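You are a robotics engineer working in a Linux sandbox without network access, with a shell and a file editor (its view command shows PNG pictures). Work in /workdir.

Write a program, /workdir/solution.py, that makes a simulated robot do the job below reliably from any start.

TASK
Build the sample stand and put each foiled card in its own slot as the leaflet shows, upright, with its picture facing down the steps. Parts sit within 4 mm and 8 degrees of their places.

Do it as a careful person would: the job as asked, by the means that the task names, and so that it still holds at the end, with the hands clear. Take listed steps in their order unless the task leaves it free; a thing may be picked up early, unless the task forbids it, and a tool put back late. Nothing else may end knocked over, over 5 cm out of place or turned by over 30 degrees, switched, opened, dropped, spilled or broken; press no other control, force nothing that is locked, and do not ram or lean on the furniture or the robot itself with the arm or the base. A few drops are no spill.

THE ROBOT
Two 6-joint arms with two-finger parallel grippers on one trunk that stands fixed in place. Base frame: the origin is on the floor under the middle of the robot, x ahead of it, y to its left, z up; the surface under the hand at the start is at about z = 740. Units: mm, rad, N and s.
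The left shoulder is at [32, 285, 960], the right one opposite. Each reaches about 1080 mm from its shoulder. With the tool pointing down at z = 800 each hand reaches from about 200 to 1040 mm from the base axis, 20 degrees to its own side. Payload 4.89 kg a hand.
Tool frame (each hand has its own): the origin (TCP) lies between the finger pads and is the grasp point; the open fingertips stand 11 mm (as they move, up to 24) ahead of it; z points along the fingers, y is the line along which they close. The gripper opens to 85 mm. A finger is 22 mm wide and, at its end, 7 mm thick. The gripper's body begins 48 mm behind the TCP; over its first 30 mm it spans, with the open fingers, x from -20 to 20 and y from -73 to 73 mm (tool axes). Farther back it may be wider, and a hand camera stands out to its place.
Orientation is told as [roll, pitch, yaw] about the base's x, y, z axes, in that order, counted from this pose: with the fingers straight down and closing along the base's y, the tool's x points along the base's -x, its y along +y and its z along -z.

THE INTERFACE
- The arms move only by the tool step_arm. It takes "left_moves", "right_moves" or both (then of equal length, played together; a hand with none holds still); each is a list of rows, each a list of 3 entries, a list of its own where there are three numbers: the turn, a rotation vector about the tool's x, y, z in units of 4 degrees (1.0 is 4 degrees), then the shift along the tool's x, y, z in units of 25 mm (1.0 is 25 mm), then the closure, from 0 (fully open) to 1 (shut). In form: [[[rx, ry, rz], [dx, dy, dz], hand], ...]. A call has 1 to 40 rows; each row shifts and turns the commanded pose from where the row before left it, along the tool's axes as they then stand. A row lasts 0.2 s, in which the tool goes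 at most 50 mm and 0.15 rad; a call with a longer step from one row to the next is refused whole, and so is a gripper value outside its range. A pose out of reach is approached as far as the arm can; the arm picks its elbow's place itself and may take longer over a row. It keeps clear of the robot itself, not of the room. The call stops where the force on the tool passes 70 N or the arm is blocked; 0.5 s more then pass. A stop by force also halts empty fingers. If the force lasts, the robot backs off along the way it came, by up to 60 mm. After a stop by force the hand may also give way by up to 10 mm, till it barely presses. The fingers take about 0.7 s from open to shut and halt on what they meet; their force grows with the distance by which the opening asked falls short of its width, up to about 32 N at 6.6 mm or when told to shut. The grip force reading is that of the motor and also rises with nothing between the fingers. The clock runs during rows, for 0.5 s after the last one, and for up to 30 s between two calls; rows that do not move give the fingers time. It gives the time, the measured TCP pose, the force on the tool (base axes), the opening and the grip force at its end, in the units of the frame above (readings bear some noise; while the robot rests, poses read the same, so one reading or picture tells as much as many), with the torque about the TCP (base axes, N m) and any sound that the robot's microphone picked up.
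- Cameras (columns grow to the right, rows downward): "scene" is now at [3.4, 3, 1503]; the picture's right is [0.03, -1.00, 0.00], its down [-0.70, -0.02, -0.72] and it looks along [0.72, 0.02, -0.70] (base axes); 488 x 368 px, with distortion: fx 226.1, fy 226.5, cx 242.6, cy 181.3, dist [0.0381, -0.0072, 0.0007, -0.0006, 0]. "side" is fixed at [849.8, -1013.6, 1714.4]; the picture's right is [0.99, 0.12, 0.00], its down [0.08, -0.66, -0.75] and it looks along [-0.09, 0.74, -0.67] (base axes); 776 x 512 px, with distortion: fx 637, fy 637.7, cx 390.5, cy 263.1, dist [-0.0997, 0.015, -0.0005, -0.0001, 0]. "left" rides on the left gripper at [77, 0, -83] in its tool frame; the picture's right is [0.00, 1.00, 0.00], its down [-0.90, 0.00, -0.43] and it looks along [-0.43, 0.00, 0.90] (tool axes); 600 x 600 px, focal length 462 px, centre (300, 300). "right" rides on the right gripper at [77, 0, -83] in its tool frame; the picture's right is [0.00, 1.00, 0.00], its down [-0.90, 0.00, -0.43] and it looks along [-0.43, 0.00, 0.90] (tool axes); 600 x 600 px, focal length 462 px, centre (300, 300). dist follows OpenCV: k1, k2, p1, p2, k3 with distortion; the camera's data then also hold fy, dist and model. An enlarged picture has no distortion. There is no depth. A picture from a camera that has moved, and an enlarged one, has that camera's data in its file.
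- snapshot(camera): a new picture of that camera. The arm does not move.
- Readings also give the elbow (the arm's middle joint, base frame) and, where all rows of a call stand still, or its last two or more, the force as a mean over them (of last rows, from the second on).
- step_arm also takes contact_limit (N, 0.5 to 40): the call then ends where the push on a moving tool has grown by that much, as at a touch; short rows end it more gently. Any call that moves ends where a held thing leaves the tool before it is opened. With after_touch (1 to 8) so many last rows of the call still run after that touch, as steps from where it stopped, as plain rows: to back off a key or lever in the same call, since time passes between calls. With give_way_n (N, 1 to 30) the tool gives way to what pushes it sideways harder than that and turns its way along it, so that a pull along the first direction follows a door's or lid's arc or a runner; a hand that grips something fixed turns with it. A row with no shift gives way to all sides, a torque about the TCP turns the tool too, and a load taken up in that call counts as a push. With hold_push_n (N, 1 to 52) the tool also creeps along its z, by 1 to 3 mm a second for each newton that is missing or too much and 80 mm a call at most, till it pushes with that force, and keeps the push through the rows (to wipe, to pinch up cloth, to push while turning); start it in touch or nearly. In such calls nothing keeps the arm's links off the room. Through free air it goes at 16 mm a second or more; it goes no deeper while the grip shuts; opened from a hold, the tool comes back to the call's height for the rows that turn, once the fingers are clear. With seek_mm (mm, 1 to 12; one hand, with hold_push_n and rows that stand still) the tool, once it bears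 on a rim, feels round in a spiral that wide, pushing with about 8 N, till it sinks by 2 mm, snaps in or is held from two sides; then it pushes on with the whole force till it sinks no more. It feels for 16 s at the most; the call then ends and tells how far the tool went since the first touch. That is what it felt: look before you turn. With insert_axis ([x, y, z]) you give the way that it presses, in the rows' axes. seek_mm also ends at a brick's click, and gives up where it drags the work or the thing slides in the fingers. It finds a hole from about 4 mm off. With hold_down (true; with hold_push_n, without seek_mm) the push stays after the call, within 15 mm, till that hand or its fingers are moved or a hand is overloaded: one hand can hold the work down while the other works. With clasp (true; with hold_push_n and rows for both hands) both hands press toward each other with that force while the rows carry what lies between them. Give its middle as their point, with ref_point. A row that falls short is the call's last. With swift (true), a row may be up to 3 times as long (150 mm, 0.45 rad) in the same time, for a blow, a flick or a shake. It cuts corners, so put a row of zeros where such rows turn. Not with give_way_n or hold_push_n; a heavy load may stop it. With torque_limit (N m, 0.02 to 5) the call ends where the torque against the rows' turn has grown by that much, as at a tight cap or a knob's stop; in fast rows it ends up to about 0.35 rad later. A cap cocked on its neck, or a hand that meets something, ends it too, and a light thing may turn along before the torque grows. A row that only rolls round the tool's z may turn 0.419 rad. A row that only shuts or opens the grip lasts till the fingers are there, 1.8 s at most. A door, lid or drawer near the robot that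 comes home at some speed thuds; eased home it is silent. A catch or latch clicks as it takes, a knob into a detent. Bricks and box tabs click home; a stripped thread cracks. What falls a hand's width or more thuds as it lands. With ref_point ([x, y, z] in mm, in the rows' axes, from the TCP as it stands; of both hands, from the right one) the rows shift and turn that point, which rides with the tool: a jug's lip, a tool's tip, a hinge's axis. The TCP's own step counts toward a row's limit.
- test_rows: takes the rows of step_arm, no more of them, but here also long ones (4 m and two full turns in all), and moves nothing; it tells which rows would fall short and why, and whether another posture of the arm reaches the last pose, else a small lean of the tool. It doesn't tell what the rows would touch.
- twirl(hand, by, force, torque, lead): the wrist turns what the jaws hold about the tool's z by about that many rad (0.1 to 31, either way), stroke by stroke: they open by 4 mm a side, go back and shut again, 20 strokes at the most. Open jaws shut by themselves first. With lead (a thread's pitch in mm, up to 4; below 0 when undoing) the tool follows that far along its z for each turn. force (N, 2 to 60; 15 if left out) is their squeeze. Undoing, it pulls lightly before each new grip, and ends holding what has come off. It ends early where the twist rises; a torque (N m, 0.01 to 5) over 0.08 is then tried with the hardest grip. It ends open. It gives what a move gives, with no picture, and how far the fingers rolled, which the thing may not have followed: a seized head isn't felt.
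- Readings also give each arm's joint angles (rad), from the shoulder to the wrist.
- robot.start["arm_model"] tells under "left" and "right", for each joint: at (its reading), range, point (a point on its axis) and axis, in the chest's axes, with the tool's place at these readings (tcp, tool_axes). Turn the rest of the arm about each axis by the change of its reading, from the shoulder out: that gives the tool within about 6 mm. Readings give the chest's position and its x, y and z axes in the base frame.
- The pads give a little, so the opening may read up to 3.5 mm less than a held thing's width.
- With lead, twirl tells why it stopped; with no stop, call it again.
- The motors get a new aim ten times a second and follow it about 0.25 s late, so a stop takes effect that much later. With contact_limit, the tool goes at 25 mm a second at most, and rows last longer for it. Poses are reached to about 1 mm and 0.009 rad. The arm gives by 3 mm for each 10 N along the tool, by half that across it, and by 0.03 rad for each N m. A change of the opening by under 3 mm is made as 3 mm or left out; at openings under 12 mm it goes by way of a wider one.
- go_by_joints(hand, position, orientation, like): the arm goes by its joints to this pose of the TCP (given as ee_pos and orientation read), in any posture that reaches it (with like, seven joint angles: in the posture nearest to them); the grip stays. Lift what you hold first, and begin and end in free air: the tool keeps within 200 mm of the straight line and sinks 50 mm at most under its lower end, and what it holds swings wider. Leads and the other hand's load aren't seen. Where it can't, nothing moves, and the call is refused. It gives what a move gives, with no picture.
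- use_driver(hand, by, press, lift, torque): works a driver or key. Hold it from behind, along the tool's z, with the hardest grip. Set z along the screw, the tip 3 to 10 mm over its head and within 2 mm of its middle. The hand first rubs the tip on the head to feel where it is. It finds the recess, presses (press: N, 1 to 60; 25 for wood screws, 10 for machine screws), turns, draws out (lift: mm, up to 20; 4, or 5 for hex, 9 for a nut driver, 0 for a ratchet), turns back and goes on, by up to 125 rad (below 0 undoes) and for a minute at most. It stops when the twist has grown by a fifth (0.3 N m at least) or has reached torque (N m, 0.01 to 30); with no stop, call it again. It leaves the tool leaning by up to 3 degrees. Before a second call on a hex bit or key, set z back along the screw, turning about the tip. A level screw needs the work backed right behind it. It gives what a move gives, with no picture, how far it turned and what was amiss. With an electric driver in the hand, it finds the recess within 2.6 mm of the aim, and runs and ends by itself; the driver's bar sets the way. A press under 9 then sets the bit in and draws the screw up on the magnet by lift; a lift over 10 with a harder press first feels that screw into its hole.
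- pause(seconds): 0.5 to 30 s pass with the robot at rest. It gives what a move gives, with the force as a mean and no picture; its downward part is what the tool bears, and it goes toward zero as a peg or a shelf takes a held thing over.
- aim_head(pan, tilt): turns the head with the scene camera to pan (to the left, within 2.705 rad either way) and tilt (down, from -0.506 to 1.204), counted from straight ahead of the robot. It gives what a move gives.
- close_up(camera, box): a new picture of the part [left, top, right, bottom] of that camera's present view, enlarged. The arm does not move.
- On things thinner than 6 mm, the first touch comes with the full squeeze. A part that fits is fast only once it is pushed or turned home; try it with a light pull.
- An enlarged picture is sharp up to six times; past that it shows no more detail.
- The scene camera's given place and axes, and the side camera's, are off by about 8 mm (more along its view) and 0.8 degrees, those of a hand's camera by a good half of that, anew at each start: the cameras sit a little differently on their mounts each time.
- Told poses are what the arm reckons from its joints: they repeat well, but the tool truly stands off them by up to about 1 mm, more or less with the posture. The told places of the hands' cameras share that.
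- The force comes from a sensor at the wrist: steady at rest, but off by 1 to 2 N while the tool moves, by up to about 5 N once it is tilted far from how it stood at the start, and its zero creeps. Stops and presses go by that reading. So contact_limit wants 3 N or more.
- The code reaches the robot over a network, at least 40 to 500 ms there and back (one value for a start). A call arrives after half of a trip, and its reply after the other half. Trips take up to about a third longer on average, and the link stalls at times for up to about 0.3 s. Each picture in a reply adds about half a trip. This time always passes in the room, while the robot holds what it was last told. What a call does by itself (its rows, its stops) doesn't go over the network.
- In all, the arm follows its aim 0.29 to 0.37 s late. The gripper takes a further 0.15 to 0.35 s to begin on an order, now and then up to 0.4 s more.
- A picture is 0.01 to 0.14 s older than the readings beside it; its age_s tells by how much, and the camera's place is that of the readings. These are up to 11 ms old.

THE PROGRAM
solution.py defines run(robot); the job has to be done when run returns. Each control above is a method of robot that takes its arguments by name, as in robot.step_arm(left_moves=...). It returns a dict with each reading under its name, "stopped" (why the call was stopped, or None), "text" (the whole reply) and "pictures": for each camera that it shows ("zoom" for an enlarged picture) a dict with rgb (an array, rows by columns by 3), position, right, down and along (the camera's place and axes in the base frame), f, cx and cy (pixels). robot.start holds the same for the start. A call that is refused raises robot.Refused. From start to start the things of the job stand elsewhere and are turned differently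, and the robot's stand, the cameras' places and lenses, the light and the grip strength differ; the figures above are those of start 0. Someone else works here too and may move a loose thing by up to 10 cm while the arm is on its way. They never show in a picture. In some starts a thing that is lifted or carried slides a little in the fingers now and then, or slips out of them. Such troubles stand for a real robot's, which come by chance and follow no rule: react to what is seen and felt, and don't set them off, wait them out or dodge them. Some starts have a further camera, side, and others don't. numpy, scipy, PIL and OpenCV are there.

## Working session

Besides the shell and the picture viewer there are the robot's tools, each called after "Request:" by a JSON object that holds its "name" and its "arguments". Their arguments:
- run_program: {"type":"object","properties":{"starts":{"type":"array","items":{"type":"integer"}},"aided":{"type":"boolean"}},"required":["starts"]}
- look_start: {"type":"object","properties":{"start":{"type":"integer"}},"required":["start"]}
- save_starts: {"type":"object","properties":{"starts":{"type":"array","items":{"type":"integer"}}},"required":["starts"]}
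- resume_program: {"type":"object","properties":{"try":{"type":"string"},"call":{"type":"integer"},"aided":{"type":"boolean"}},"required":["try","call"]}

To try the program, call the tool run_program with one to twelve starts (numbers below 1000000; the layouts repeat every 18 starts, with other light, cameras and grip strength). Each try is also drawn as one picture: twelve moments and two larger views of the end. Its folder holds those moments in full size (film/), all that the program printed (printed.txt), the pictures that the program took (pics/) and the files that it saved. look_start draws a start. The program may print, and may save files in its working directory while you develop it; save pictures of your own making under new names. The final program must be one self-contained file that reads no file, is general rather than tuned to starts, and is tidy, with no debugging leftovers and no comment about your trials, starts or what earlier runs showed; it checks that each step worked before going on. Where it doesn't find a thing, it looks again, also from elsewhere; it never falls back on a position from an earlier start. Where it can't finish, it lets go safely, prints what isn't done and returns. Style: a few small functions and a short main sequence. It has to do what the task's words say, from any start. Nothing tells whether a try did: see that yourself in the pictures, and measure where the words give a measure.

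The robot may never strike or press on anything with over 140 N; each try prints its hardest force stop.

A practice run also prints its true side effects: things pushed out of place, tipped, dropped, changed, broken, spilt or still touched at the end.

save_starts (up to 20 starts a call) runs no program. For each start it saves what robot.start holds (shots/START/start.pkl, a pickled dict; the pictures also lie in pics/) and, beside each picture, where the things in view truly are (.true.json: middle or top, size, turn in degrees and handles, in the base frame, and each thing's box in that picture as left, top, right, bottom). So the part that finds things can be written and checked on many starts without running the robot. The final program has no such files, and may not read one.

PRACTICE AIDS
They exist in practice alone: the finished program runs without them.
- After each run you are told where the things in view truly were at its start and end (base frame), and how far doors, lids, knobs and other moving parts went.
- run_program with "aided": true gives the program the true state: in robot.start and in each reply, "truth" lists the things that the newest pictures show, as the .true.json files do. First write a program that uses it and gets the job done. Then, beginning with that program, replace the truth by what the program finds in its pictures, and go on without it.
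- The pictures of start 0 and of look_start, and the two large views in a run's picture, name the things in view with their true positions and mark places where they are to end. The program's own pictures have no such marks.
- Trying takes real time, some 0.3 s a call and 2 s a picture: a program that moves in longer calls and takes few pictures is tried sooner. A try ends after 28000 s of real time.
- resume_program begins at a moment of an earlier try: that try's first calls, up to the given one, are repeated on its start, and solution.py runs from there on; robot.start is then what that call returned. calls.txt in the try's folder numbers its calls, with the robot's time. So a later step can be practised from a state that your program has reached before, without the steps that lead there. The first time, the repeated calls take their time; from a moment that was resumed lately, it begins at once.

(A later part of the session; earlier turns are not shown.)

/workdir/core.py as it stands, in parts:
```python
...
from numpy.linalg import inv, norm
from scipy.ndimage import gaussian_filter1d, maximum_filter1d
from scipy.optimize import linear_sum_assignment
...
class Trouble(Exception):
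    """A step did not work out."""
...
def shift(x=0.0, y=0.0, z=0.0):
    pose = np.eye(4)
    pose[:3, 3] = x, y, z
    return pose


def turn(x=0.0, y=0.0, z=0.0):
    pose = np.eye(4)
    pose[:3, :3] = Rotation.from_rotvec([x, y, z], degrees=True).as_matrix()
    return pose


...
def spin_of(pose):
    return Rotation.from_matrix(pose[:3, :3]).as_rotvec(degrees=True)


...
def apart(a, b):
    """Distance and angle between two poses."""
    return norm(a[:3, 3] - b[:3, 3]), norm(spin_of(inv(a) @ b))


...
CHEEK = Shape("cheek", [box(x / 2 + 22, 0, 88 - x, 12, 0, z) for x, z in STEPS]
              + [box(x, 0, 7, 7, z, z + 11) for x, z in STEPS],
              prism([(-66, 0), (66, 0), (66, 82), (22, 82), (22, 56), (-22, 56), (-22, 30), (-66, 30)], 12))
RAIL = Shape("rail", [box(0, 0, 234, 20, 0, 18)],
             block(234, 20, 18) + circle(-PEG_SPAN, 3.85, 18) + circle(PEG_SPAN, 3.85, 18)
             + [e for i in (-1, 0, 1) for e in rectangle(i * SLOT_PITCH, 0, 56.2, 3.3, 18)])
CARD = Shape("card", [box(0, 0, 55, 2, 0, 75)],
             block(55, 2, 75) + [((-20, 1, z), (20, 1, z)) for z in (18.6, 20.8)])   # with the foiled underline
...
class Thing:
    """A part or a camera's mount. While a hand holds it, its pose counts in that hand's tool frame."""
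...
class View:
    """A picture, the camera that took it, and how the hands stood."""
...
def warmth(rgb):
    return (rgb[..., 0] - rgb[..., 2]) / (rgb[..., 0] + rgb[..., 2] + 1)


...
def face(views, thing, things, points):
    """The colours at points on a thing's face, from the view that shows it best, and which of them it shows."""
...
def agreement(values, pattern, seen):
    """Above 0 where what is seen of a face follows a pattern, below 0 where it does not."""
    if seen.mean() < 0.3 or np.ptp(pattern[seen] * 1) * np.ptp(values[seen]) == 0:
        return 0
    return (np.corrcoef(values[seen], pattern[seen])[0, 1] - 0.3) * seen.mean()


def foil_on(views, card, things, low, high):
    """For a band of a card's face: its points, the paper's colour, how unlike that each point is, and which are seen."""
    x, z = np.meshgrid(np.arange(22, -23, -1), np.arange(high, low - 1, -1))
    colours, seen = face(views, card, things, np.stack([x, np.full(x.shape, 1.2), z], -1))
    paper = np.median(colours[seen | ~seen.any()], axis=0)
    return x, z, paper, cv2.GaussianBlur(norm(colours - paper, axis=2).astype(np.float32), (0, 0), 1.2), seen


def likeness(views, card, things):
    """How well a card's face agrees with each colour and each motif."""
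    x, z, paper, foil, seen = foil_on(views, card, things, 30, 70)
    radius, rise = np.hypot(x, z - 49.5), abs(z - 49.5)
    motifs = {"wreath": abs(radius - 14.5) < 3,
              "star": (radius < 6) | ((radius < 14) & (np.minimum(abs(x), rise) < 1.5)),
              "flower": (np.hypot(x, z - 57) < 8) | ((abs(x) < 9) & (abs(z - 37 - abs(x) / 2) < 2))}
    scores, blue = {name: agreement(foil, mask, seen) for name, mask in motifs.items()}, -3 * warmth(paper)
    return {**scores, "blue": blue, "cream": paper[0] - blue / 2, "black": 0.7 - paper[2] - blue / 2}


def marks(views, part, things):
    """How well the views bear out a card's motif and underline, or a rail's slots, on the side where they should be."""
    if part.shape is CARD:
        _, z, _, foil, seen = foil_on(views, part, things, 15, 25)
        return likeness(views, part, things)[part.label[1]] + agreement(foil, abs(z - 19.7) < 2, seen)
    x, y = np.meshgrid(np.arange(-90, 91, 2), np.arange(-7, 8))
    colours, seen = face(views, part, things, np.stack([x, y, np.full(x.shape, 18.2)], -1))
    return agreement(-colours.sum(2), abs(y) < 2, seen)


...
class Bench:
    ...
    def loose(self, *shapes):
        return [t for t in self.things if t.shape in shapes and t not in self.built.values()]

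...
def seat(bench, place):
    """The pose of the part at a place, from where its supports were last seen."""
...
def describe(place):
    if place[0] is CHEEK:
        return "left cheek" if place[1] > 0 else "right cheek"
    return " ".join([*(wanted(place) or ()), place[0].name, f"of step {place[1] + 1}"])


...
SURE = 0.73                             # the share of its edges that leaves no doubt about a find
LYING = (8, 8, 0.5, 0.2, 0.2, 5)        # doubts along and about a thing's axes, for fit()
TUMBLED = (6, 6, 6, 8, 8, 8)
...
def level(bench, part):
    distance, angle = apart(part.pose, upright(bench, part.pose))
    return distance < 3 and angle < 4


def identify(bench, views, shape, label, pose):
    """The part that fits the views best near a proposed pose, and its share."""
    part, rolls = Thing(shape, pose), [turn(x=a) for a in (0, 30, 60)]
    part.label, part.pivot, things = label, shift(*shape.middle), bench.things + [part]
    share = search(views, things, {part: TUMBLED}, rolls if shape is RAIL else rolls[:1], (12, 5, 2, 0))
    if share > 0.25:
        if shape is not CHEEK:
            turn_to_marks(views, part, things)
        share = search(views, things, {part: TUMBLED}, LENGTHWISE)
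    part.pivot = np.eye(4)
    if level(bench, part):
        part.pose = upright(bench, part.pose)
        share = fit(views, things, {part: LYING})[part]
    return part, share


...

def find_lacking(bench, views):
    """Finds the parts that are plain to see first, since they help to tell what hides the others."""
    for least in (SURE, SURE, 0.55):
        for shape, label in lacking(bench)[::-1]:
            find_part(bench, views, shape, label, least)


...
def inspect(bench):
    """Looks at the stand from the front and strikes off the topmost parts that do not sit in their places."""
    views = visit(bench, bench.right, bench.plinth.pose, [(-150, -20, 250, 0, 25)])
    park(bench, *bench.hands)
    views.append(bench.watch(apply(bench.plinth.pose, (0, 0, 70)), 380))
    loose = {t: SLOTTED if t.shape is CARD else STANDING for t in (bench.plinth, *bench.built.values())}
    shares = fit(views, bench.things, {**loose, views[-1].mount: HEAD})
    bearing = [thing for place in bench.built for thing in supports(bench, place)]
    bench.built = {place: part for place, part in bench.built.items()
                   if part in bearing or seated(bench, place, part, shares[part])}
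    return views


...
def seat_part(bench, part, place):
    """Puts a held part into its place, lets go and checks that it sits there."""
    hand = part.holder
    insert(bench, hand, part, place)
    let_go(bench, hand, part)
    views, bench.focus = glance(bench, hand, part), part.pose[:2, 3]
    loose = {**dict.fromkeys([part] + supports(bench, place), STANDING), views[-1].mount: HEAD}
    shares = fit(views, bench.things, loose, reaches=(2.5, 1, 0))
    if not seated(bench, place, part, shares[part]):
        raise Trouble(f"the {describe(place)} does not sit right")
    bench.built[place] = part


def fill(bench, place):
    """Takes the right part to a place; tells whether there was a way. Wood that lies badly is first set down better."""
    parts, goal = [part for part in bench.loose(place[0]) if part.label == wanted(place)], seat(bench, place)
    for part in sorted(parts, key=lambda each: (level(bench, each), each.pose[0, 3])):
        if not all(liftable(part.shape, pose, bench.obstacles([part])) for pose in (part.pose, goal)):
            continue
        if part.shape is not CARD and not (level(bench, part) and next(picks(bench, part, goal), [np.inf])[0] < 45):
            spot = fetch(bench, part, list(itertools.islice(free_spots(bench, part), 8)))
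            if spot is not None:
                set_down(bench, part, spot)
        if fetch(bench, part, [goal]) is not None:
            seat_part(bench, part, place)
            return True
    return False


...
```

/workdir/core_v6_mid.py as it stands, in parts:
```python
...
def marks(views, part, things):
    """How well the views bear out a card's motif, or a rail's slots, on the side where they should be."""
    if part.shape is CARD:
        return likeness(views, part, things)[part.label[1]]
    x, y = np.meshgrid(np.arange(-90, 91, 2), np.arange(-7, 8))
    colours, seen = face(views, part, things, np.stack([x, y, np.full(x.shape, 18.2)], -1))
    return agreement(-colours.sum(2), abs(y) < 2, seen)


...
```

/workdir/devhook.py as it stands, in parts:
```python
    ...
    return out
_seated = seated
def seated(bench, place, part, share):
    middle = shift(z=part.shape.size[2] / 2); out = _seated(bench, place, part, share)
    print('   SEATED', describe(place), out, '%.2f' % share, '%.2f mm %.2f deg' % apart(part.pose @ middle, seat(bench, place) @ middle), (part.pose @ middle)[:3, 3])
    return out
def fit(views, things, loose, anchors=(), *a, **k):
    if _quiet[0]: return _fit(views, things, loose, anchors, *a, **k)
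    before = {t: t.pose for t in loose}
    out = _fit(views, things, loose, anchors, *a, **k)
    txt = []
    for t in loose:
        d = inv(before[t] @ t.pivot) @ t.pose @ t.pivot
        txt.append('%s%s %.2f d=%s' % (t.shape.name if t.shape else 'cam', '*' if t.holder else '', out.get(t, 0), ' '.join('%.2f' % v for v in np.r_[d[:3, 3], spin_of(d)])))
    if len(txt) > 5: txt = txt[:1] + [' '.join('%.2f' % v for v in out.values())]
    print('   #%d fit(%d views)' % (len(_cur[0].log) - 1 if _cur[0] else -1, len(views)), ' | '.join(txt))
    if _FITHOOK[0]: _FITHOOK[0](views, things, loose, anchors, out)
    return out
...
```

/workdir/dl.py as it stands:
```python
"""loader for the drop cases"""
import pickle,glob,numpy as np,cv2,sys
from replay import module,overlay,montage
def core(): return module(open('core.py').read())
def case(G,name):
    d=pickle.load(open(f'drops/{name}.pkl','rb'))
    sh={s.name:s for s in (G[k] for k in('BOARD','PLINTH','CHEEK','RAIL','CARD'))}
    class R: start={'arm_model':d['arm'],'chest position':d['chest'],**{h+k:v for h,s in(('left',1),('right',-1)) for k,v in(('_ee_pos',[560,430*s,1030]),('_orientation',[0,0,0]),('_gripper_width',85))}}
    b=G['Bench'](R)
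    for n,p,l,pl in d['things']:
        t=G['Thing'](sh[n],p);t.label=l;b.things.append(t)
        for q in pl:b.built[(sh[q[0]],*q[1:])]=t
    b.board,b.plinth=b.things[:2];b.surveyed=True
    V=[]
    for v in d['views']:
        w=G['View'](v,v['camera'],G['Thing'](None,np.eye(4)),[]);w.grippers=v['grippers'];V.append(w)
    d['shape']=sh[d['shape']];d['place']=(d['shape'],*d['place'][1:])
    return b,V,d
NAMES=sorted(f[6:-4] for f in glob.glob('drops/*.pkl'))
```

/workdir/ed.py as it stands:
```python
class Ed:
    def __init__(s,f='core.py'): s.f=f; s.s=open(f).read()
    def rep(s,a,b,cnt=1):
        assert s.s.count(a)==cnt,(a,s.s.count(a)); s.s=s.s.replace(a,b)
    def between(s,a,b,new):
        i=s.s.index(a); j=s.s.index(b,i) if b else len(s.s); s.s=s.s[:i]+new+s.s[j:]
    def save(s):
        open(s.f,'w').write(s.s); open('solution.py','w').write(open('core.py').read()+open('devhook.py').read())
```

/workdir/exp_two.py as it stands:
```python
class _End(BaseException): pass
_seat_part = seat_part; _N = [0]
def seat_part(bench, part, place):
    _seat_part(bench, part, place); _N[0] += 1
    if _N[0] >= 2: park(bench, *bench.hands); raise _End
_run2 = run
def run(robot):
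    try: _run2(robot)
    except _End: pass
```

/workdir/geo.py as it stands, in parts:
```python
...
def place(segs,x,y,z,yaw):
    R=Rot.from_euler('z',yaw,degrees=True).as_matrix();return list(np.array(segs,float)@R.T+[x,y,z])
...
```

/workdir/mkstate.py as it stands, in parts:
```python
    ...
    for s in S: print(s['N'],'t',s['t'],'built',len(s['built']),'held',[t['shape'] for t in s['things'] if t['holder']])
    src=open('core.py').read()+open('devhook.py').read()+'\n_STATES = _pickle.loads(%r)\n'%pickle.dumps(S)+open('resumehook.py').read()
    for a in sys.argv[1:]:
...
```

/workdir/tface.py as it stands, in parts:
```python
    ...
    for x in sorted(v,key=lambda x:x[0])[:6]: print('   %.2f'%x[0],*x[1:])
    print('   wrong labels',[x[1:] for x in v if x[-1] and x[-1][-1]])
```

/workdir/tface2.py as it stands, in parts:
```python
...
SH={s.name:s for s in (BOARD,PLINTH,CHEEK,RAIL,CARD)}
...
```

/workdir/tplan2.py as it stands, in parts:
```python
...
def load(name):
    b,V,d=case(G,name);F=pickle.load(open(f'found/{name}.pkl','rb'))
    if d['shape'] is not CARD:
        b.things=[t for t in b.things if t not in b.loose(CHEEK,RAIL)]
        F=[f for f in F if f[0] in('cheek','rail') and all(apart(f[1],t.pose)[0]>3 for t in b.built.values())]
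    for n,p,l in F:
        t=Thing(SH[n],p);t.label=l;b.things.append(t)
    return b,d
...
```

```bash
cd /workdir && cat >> tface2.py <<'E'
np.set_printoptions(precision=2,suppress=True,linewidth=170)
for f,n,lab in [('012_start2017',366,('cream','flower')),('012_start2021',230,('black','star')),('021_start2019',53,('black','star'))]:
    for d in pickle.load(open(f'faces/{f}.pkl','rb')):
        if d['n']!=n: continue
        V=[]
        for v in d['views']:
            w=View({**v,'rgb':cv2.imdecode(v['png'],1)},v['camera'],Thing(None,np.eye(4)),[]);w.grippers=v['grippers'];V.append(w)
        T=[]
        for nm,p,l in d['things']: t=Thing(SH[nm],p);t.label=l;T.append(t)
        part=[t for t in T if t.label==lab][0]
        if n==53: part.pose=part.pose@shift(z=37.5)@turn(y=180)@shift(z=-37.5)
        x,z,paper,foil,seen=foil_on(V,part,T,15,25)
        print(f,paper,foil.mean(1),seen.mean(1),agreement(foil, abs(z - 19.7) < 2, seen),likeness(V,part,T))
E
python3 tface2.py
```

```text
012_start2017 [0.71 0.64 0.55] [0.27 0.26 0.23 0.19 0.16 0.13 0.1  0.07 0.06 0.08 0.09] [1. 1. 1. 1. 1. 1. 1. 1. 1. 1. 1.] -0.6410184813671371 {'wreath': np.float64(-0.24397612300973054), 'star': np.float64(0.11202113532245556), 'flower': np.float64(0.50801674120893), 'blue': np.float32(-0.28678706), 'cream': np.float32(1.1292034), 'black': np.float32(0.116870895)}
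012_start2021 [0.2  0.18 0.16] [0.04 0.04 0.05 0.06 0.09 0.13 0.18 0.38 0.85 1.44 1.73] [1. 1. 1. 1. 1. 1. 1. 1. 1. 1. 0.] -0.4872118271978485 {'wreath': np.float64(-0.46732533198332116), 'star': np.float64(0.4116382452429473), 'flower': np.float64(-0.013061637280492644), 'blue': np.float32(-0.045188285), 'cream': np.float32(0.26102757), 'black': np.float32(0.5060763)}
021_start2019 [0.26 0.22 0.2 ] [0.02 0.02 0.02 0.02 0.02 0.04 0.1  0.2  0.3  0.34 0.34] [1. 1. 1. 1. 1. 1. 1. 1. 1. 1. 1.] -0.5033037794636079 {'wreath': np.float64(-0.25637332088280645), 'star': np.float64(0.01176584261108681), 'flower': np.float64(-0.006698267308749452), 'blue': np.float32(-0.15280336), 'cream': np.float32(0.31122833), 'black': np.float32(0.6128031)}
```

```bash
cd /workdir && cat >> tface2.py <<'E'
        for v in V:
            c,seen=face([v],part,T,np.stack([x,np.full(x.shape,1.2),z],-1));print(c[:,22].T,seen.mean())
E
python3 tface2.py | head -20
```

```text
012_start2017 [0.71 0.64 0.55] [0.27 0.26 0.23 0.19 0.16 0.13 0.1  0.07 0.06 0.08 0.09] [1. 1. 1. 1. 1. 1. 1. 1. 1. 1. 1.] -0.6410184813671371 {'wreath': np.float64(-0.24397612300973054), 'star': np.float64(0.11202113532245556), 'flower': np.float64(0.50801674120893), 'blue': np.float32(-0.28678706), 'cream': np.float32(1.1292034), 'black': np.float32(0.116870895)}
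[[0.9  0.88 0.86 0.84 0.77 0.59 0.63 0.7  0.67 0.65 0.63]
 [0.81 0.79 0.78 0.77 0.69 0.5  0.54 0.62 0.61 0.59 0.57]
 [0.67 0.66 0.65 0.64 0.57 0.4  0.45 0.53 0.52 0.5  0.48]] 1.0
[[1.07 1.07 1.03 1.16 0.87 0.48 0.68 0.92 0.79 0.71 0.66]
 [0.95 0.95 0.91 1.02 0.68 0.26 0.49 0.79 0.71 0.64 0.6 ]
 [0.77 0.77 0.74 0.86 0.55 0.17 0.4  0.68 0.6  0.54 0.51]] 1.0
012_start2021 [0.2  0.18 0.16] [0.04 0.04 0.05 0.06 0.09 0.13 0.18 0.38 0.85 1.44 1.73] [1. 1. 1. 1. 1. 1. 1. 1. 1. 1. 0.] -0.4872118271978485 {'wreath': np.float64(-0.46732533198332116), 'star': np.float64(0.4116382452429473), 'flower': np.float64(-0.013061637280492644), 'blue': np.float32(-0.045188285), 'cream': np.float32(0.26102757), 'black': np.float32(0.5060763)}
[[0.25 0.25 0.26 0.26 0.26 0.26 0.26 0.26 0.26 0.26 0.26]
 [0.25 0.25 0.25 0.25 0.26 0.25 0.26 0.25 0.26 0.26 0.25]
 [0.25 0.25 0.25 0.25 0.25 0.25 0.25 0.25 0.25 0.26 0.26]] 0.0
[[0.18 0.18 0.17 0.17 0.28 0.36 0.26 0.11 0.41 1.28 1.56]
 [0.17 0.16 0.16 0.15 0.22 0.29 0.21 0.09 0.41 1.28 1.53]
 [0.17 0.17 0.16 0.13 0.16 0.2  0.13 0.03 0.34 1.18 1.39]] 0.9090909090909091
021_start2019 [0.26 0.22 0.2 ] [0.02 0.02 0.02 0.02 0.02 0.04 0.1  0.2  0.3  0.34 0.34] [1. 1. 1. 1. 1. 1. 1. 1. 1. 1. 1.] -0.5033037794636079 {'wreath': np.float64(-0.25637332088280645), 'star': np.float64(0.01176584261108681), 'flower': np.float64(-0.006698267308749452), 'blue': np.float32(-0.15280336), 'cream': np.float32(0.31122833), 'black': np.float32(0.6128031)}
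[[0.3  0.29 0.28 0.28 0.32 0.4  0.39 0.4  0.41 0.43 0.43]
 [0.25 0.24 0.23 0.22 0.25 0.32 0.3  0.31 0.31 0.32 0.33]
 [0.22 0.21 0.19 0.18 0.2  0.26 0.24 0.25 0.26 0.27 0.27]] 0.0
[[0.25 0.24 0.25 0.25 0.25 0.26 0.26 0.37 0.63 0.66 0.42]
 [0.2  0.2  0.21 0.22 0.22 0.23 0.2  0.25 0.47 0.51 0.31]
```

```bash
cd /workdir && cat > e7.py <<'E'
from ed import Ed
e=Ed()
e.between('def foil_on(views, card, things, low, high):','def marks(','''def likeness(views, card, things):
    """How well a card's face agrees with each colour, and with each motif over its underline."""
    x, z = np.meshgrid(np.arange(23, -24, -1), np.arange(71, 12, -1))
    colours, seen = face(views, card, things, np.stack([x, np.full(x.shape, 1.2), z], -1))
    foil = norm(colours - median_filter(colours, (21, 21, 1), mode="nearest"), axis=2)
    foil = gaussian_filter(np.minimum(foil, np.percentile(foil[seen | ~seen.any()], 93)), 1.2)
    radius, rise, line = np.hypot(x, z - 49.5), abs(z - 49.5), (abs(z - 19.5) < 2) & (abs(x) < 21)
    motifs = {"wreath": abs(radius - 14.5) < 3,
              "star": (radius < 6) | ((radius < 17) & (np.minimum(abs(x), rise) < 1.5)),
              "flower": (np.hypot(x, z - 57) < 8) | ((abs(x) < 9) & (abs(z - 35 - abs(x) / 2) < 2.5))}
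    paper = np.median(colours[seen | ~seen.any()], axis=0)
    scores, blue = {name: agreement(foil, mask | line, seen) for name, mask in motifs.items()}, -3 * warmth(paper)
    return {**scores, "blue": blue, "cream": paper[0] - blue / 2, "black": 0.7 - paper[2] - blue / 2}


''')
e.rep('''        _, z, _, foil, seen = foil_on(views, part, things, 15, 25)
        return likeness(views, part, things)[part.label[1]] + agreement(foil, abs(z - 19.7) < 2, seen)
''','''        return likeness(views, part, things)[part.label[1]]
''')
e.rep("a card's motif and underline, or","a card's motif, or")
e.rep("from scipy.ndimage import gaussian_filter1d, maximum_filter1d","from scipy.ndimage import gaussian_filter, gaussian_filter1d, maximum_filter1d, median_filter")
e.save()
E
python3 e7.py; sed -i "s/^    print('   wrong labels'/    if k[0]=='card': print('   least own',sorted(float(x[-1][0]) for x in v)[:6],'least lead',sorted(round(float(x[-1][0]-x[-1][1]),2) for x in v)[:6],'most flipped',sorted(float(x[4][2]) for x in v)[-4:])\n&/" tface.py; time python3 tface.py
```

```text
('rail', False) 21 median margin 0.46
   0.38 012_start2023 178 None [0.38 0.   0.   0.  ] 
   0.40 012_start2023 134 None [0.4 0.  0.  0. ] 
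   0.43 012_start2021 118 None [0.43 0.   0.   0.  ] 
   0.44 012_start2019 138 None [0.44 0.   0.   0.  ] 
   0.44 012_start2024 155 None [0.44 0.   0.   0.  ] 
   0.44 012_start2018 117 None [0.44 0.   0.   0.  ] 
   wrong labels []
('card', False) 65 median margin 0.38
   -0.04 021_start2019 53 ('black', 'star') [-0.04  0.   -0.11  0.  ] (np.float64(-0.04), np.float64(0.02), "WRONG('flower', 'black')")
   0.17 012_start2018 338 ('cream', 'star') [ 0.17  0.   -0.24  0.  ] (np.float64(0.17), np.float64(-0.07), '')
   0.19 012_start2017 184 ('blue', 'star') [ 0.19  0.   -0.24  0.  ] (np.float64(0.19), np.float64(0.02), '')
   0.23 012_start2024 265 ('cream', 'wreath') [ 0.23  0.   -0.23  0.  ] (np.float64(0.23), np.float64(-0.1), '')
   0.25 012_start2021 230 ('black', 'star') [ 0.25  0.   -0.24  0.  ] (np.float64(0.25), np.float64(0.02), '')
   0.26 012_start2019 270 ('blue', 'flower') [ 0.26  0.   -0.05  0.  ] (np.float64(0.26), np.float64(0.07), '')
   least own [-0.04, 0.17, 0.19, 0.23, 0.25, 0.26] least lead [-0.06, 0.17, 0.19, 0.19, 0.21, 0.21] most flipped [0.03, 0.03, 0.03, 0.04]
   wrong labels [('021_start2019', 53, ('black', 'star'), array([-0.04,  0.  , -0.11,  0.  ]), (np.float64(-0.04), np.float64(0.02), "WRONG('flower', 'black')"))]
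('card', True) 66 median margin 0.39
   0.14 012_start2024 370 ('blue', 'star') [ 0.14  0.   -0.28  0.  ] (np.float64(0.14), np.float64(-0.03), '')
   0.30 012_start2019 340 ('black', 'star') [ 0.3  0.  -0.2  0. ] (np.float64(0.3), np.float64(0.07), '')
   0.30 012_start2020 368 ('black', 'star') [ 0.3   0.   -0.14  0.  ] (np.float64(0.3), np.float64(0.12), '')
   0.31 012_start2020 368 ('blue', 'flower') [0.35 0.   0.04 0.  ] (np.float64(0.35), np.float64(0.05), '')
   0.31 012_start2024 370 ('blue', 'flower') [0.36 0.   0.05 0.  ] (np.float64(0.36), np.float64(0.06), '')
   0.31 012_start2018 342 ('blue', 'flower') [0.36 0.   0.05 0.  ] (np.float64(0.36), np.float64(0.06), '')
   least own [0.14, 0.3, 0.3, 0.33, 0.34, 0.34] least lead [0.17, 0.18, 0.19, 0.21, 0.22, 0.23] most flipped [0.04, 0.04, 0.05, 0.05]
   wrong labels []
('rail', True) 2 median margin 0.24
   -0.10 021_start2019 5 None [-0.1  0.   0.   0. ] 
   0.57 021_start2019 5 None [0.57 0.   0.   0.  ] 
   wrong labels []
real	0m39.528s
user	0m39.147s
sys	0m0.514s
```

```bash
cd /workdir && cat > e8.py <<'E'
from ed import Ed
e=Ed()
e.rep('''LYING = (8, 8''','''MARKED = 0.08                           # the least by which marks() bears out a part's face
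LYING = (8, 8''')
e.rep('''        share = fit(views, things, {part: LYING})[part]
    return part, share
''','''        share = fit(views, things, {part: LYING})[part]
    return part, min(share, SURE) if shape is CARD and marks(views, part, things) < MARKED else share
''')
e.rep('''    find_lacking(bench, views)


# ---''','''    for part in bench.loose(RAIL, CARD):
        turn_to_marks(views, part, bench.things)
    find_lacking(bench, views)


# ---''')
e.rep('''        raise Trouble(f"the {describe(place)} does not sit right")
    bench.built[place] = part
''','''        raise Trouble(f"the {describe(place)} does not sit right")
    if part.shape is not CHEEK and marks(views, part, bench.things) < MARKED:
        raise Trouble(f"the {describe(place)} does not show the right side")
    bench.built[place] = part
''')
e.rep('''def seated(bench, place, part, share):
    """Whether a part that was just fitted with this share sits in its place."""
    middle = shift(z=part.shape.size[2] / 2)
    error = inv(seat(bench, place) @ middle) @ part.pose @ middle
    return share > 0.4 and (abs(error[:3, 3]) < (3, 5.5, 3)).all() and norm(spin_of(error)) < 7
''','''def seated(bench, place, part):
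    """Whether a part sits in its place; a rail may do so either way round."""
    middle = shift(*part.shape.middle)
    error = inv(seat(bench, place) @ middle) @ part.pose @ middle
    angle = min(norm(spin_of(error @ turn(z=yaw))) for yaw in (0, 180 * (part.shape is RAIL)))
    return (abs(error[:3, 3]) < (3, 5.5, 3)).all() and angle < 7
''')
e.rep("if part in bearing or seated(bench, place, part, shares[part])}","if part in bearing or shares[part] > 0.4 and seated(bench, place, part)}")
e.rep('''    shares = fit(views, bench.things, loose, reaches=(2.5, 1, 0))
    if not seated(bench, place, part, shares[part]):''','''    if fit(views, bench.things, loose, reaches=(2.5, 1, 0))[part] < 0.4 or not seated(bench, place, part):''')
e.rep('''    for part in sorted(parts, key=lambda each: (level(bench, each), each.pose[0, 3])):
''','''    for part in sorted(parts, key=lambda each: (level(bench, each), each.pose[0, 3])):
        if seated(bench, place, part):
            bench.built[place] = part
            return True
''')
e.save()
d=Ed('devhook.py')
d.between("_seated = seated","def fit(",'''_seated = seated
def seated(bench, place, part):
    middle = shift(z=part.shape.size[2] / 2); out = _seated(bench, place, part); d = apart(part.pose @ middle, seat(bench, place) @ middle)
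    if d[0] < 20: print('   SEATED', describe(place), out, '%.2f mm %.2f deg' % d, (part.pose @ middle)[:3, 3])
    return out
_turn_to_marks = turn_to_marks
def turn_to_marks(views, part, things):
    before = part.pose; _turn_to_marks(views, part, things)
    if apart(before, part.pose)[1] > 1 and part in things[:-1]: print('   FLIPPED', part.shape.name, part.label, spin_of(inv(before) @ part.pose))
''')
d.save()
E
python3 e8.py; python3 mkstate.py 014_start2019:212 017_start2019:34 018_start2021:99 exp_two.py
```

```text
212 t 416.4 built 8 held []
34 t 104.2 built 0 held []
99 t 222.7 built 2 held []
```

Request:
{"name": "resume_program", "arguments": {"try": "017_start2019", "call": 34}}

```text
start 2019: the program ran to its end; ended at 351 s after 101 calls; force stops 0; side effects: none; picture: runs/022_start2019/film.png
truly, at the start (base frame, mm): stepped cheek middle [720.0, 305.0, 798.0], turned -90.0 degrees; stepped cheek middle [886.0, 305.0, 798.0], turned -90.0 degrees; card rail middle [803.0, 240.0, 761.0], turned 0.0 degrees; flower sample middle [753.0, -333.0, 789.0], turned -90.0 degrees; star sample middle [853.0, -247.0, 789.0], turned -90.0 degrees; wreath sample middle [703.0, -247.0, 789.0], turned -90.0 degrees; card rail middle [803.0, 185.0, 761.0], turned 0.0 degrees; star sample middle [803.0, -333.0, 789.0], turned -90.0 degrees; wreath sample middle [903.0, -247.0, 789.0], turned -90.0 degrees; flower sample middle [703.0, -333.0, 789.0], turned -90.0 degrees; card rail middle [657.0, 28.0, 761.0], turned -78.0 degrees; wreath sample middle [803.0, -247.0, 789.0], turned -90.0 degrees; flower sample middle [753.0, -247.0, 789.0], turned -90.0 degrees; star sample middle [853.0, -333.0, 789.0], turned -90.0 degrees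; stand plinth middle [813.0, -45.0, 761.0], turned -90.0 degrees
truly, at the end (base frame, mm): stepped cheek middle [813.0, -150.0, 806.0], turned -90.0 degrees; stepped cheek middle [813.0, 60.0, 806.0], turned -90.0 degrees; card rail middle [803.0, 240.0, 761.0], turned 0.0 degrees; flower sample middle [753.0, -333.0, 789.0], turned -90.0 degrees; star sample middle [853.0, -247.0, 789.0], turned -90.0 degrees; wreath sample middle [703.0, -247.0, 789.0], turned -90.0 degrees; card rail middle [803.0, 185.0, 761.0], turned 0.0 degrees; star sample middle [803.0, -333.0, 789.0], turned -90.0 degrees; wreath sample middle [903.0, -247.0, 789.0], turned -90.0 degrees; flower sample middle [703.0, -333.0, 789.0], turned -90.0 degrees; card rail middle [657.0, 28.0, 761.0], turned -78.0 degrees; wreath sample middle [803.0, -247.0, 789.0], turned -90.0 degrees; flower sample middle [753.0, -247.0, 789.0], turned -90.0 degrees; star sample middle [853.0, -333.0, 789.0], turned -90.0 degrees; folded blue t-shirt middle [824.0, 475.0, 771.0], turned -89.0 degrees; folded blue t-shirt middle [823.0, 467.0, 750.0], turned -91.0 degrees
.08, 0.22, 0.04] miss -0.53 | -0.02 0.16
   #96 STOP stopped in row 12 (left hand): touch
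   #96 feel went [ 0.1 -0.2 -8.5] left 0.61 F [1.0, -0.9, 0.6] T [0.12, 0.09, 0.0] miss -0.38 | -0.22 -0.04
   #97 grip 21 -> 21.3  0.0 N  F [0.2, -0.9, 0.1]
   #100 fit(2 views) cheek 0.83 d=-0.33 -0.17 0.38 -0.03 0.12 -0.04 | plinth 0.86 d=-0.21 -0.09 0.03 -0.09 0.07 -0.06 | cam 0.00 d=0.03 -0.01 -0.03 0.01 0.01 0.00
   SEATED left cheek True 0.49 mm 0.25 deg [812.59  59.95 806.61]



                                                                                                                                                                                                                                                                                                                                                                                                                                                                                                                                                                                                                                                                                                                                                                                                                                                                                                                                                                                                                                                                                                                                                                                                                                                                                                                                                                                                                                                                                                                                                                                                                                                                                                                                                                                                                                                                                                                                                                                                                                                                                
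cpu 48.6 calls 102
```

Request:
{"name": "resume_program", "arguments": {"try": "018_start2021", "call": 99}}

```text
start 2021: the program ran to its end; ended at 460 s after 100 calls; force stops 0; side effects: none; picture: runs/023_start2021/film.png
truly, at the start (base frame, mm): stepped cheek middle [720.0, 305.0, 798.0], turned -90.0 degrees; stepped cheek middle [886.0, 305.0, 798.0], turned -90.0 degrees; card rail middle [908.0, 264.0, 761.0], turned 174.0 degrees; flower sample middle [753.0, -333.0, 789.0], turned -90.0 degrees; star sample middle [853.0, -247.0, 789.0], turned -90.0 degrees; wreath sample middle [703.0, -247.0, 789.0], turned -90.0 degrees; card rail middle [803.0, 185.0, 761.0], turned 0.0 degrees; star sample middle [803.0, -333.0, 789.0], turned -90.0 degrees; wreath sample middle [903.0, -247.0, 789.0], turned -90.0 degrees; flower sample middle [703.0, -333.0, 789.0], turned -90.0 degrees; card rail middle [803.0, 130.0, 761.0], turned 0.0 degrees; wreath sample middle [803.0, -247.0, 789.0], turned -90.0 degrees; flower sample middle [753.0, -247.0, 789.0], turned -90.0 degrees; star sample middle [853.0, -333.0, 789.0], turned -90.0 degrees; stand plinth middle [813.0, -45.0, 761.0], turned -90.0 degrees; work board middle [803.0, -25.0, 752.0], turned -90.0 degrees
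truly, at the end (base frame, mm): stepped cheek middle [813.0, -150.0, 806.0], turned -90.0 degrees; stepped cheek middle [813.0, 60.0, 806.0], turned -90.0 degrees; card rail middle [908.0, 264.0, 761.0], turned 174.0 degrees; flower sample middle [753.0, -333.0, 789.0], turned -90.0 degrees; star sample middle [853.0, -247.0, 789.0], turned -90.0 degrees; wreath sample middle [703.0, -247.0, 789.0], turned -90.0 degrees; card rail middle [813.0, -45.0, 825.0], turned 90.0 degrees; star sample middle [803.0, -333.0, 789.0], turned -90.0 degrees; wreath sample middle [903.0, -247.0, 789.0], turned -90.0 degrees; flower sample middle [703.0, -333.0, 789.0], turned -90.0 degrees; card rail middle [769.0, -45.0, 799.0], turned -90.0 degrees; wreath sample middle [803.0, -247.0, 789.0], turned -90.0 degrees; flower sample middle [753.0, -247.0, 789.0], turned -90.0 degrees; star sample middle [853.0, -333.0, 789.0], turned -90.0 degrees; folded blue t-shirt middle [824.0, 475.0, 771.0], turned -89.0 degrees; folded blue t-shirt middle [823.0, 466.0, 750.0], turned -91.0 degrees
5 STOP stopped in row 11 (left hand): touch
   #95 feel went [-0.2  0.  -6.7] left 1.53 F [0.5, 0.2, 0.8] T [-0.13, 0.1, 0.01] miss -0.26 | -0.44 0.27
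   #96 grip 29 -> 29.0  0.0 N  F [0.2, -0.1, 0.4]
   #99 fit(2 views) rail 0.98 d=0.39 -0.15 -0.21 0.07 -0.02 0.05 | cheek 1.00 d=-0.57 0.14 -0.04 0.04 -0.11 0.10 | cheek 0.90 d=-0.12 0.07 0.03 0.02 0.12 0.04 | cam 0.00 d=-0.01 -0.01 0.02 -0.00 -0.02 0.01
   SEATED rail of step 2 True 0.56 mm 0.72 deg [813.91 -44.34 825.31]



                                                                                                                                                                                                                                                                                                                                                                                                                                                                                                                                                                                                                                                                                                                                                                                                                                                                                                                                                                                                                                                                                                                                                                                                                                                                                                                                                                                                                                                                                                                                                                                                                                                                                                                                                                                                                                                                                                                                                                                                                                                                                
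cpu 60.9 calls 101
```

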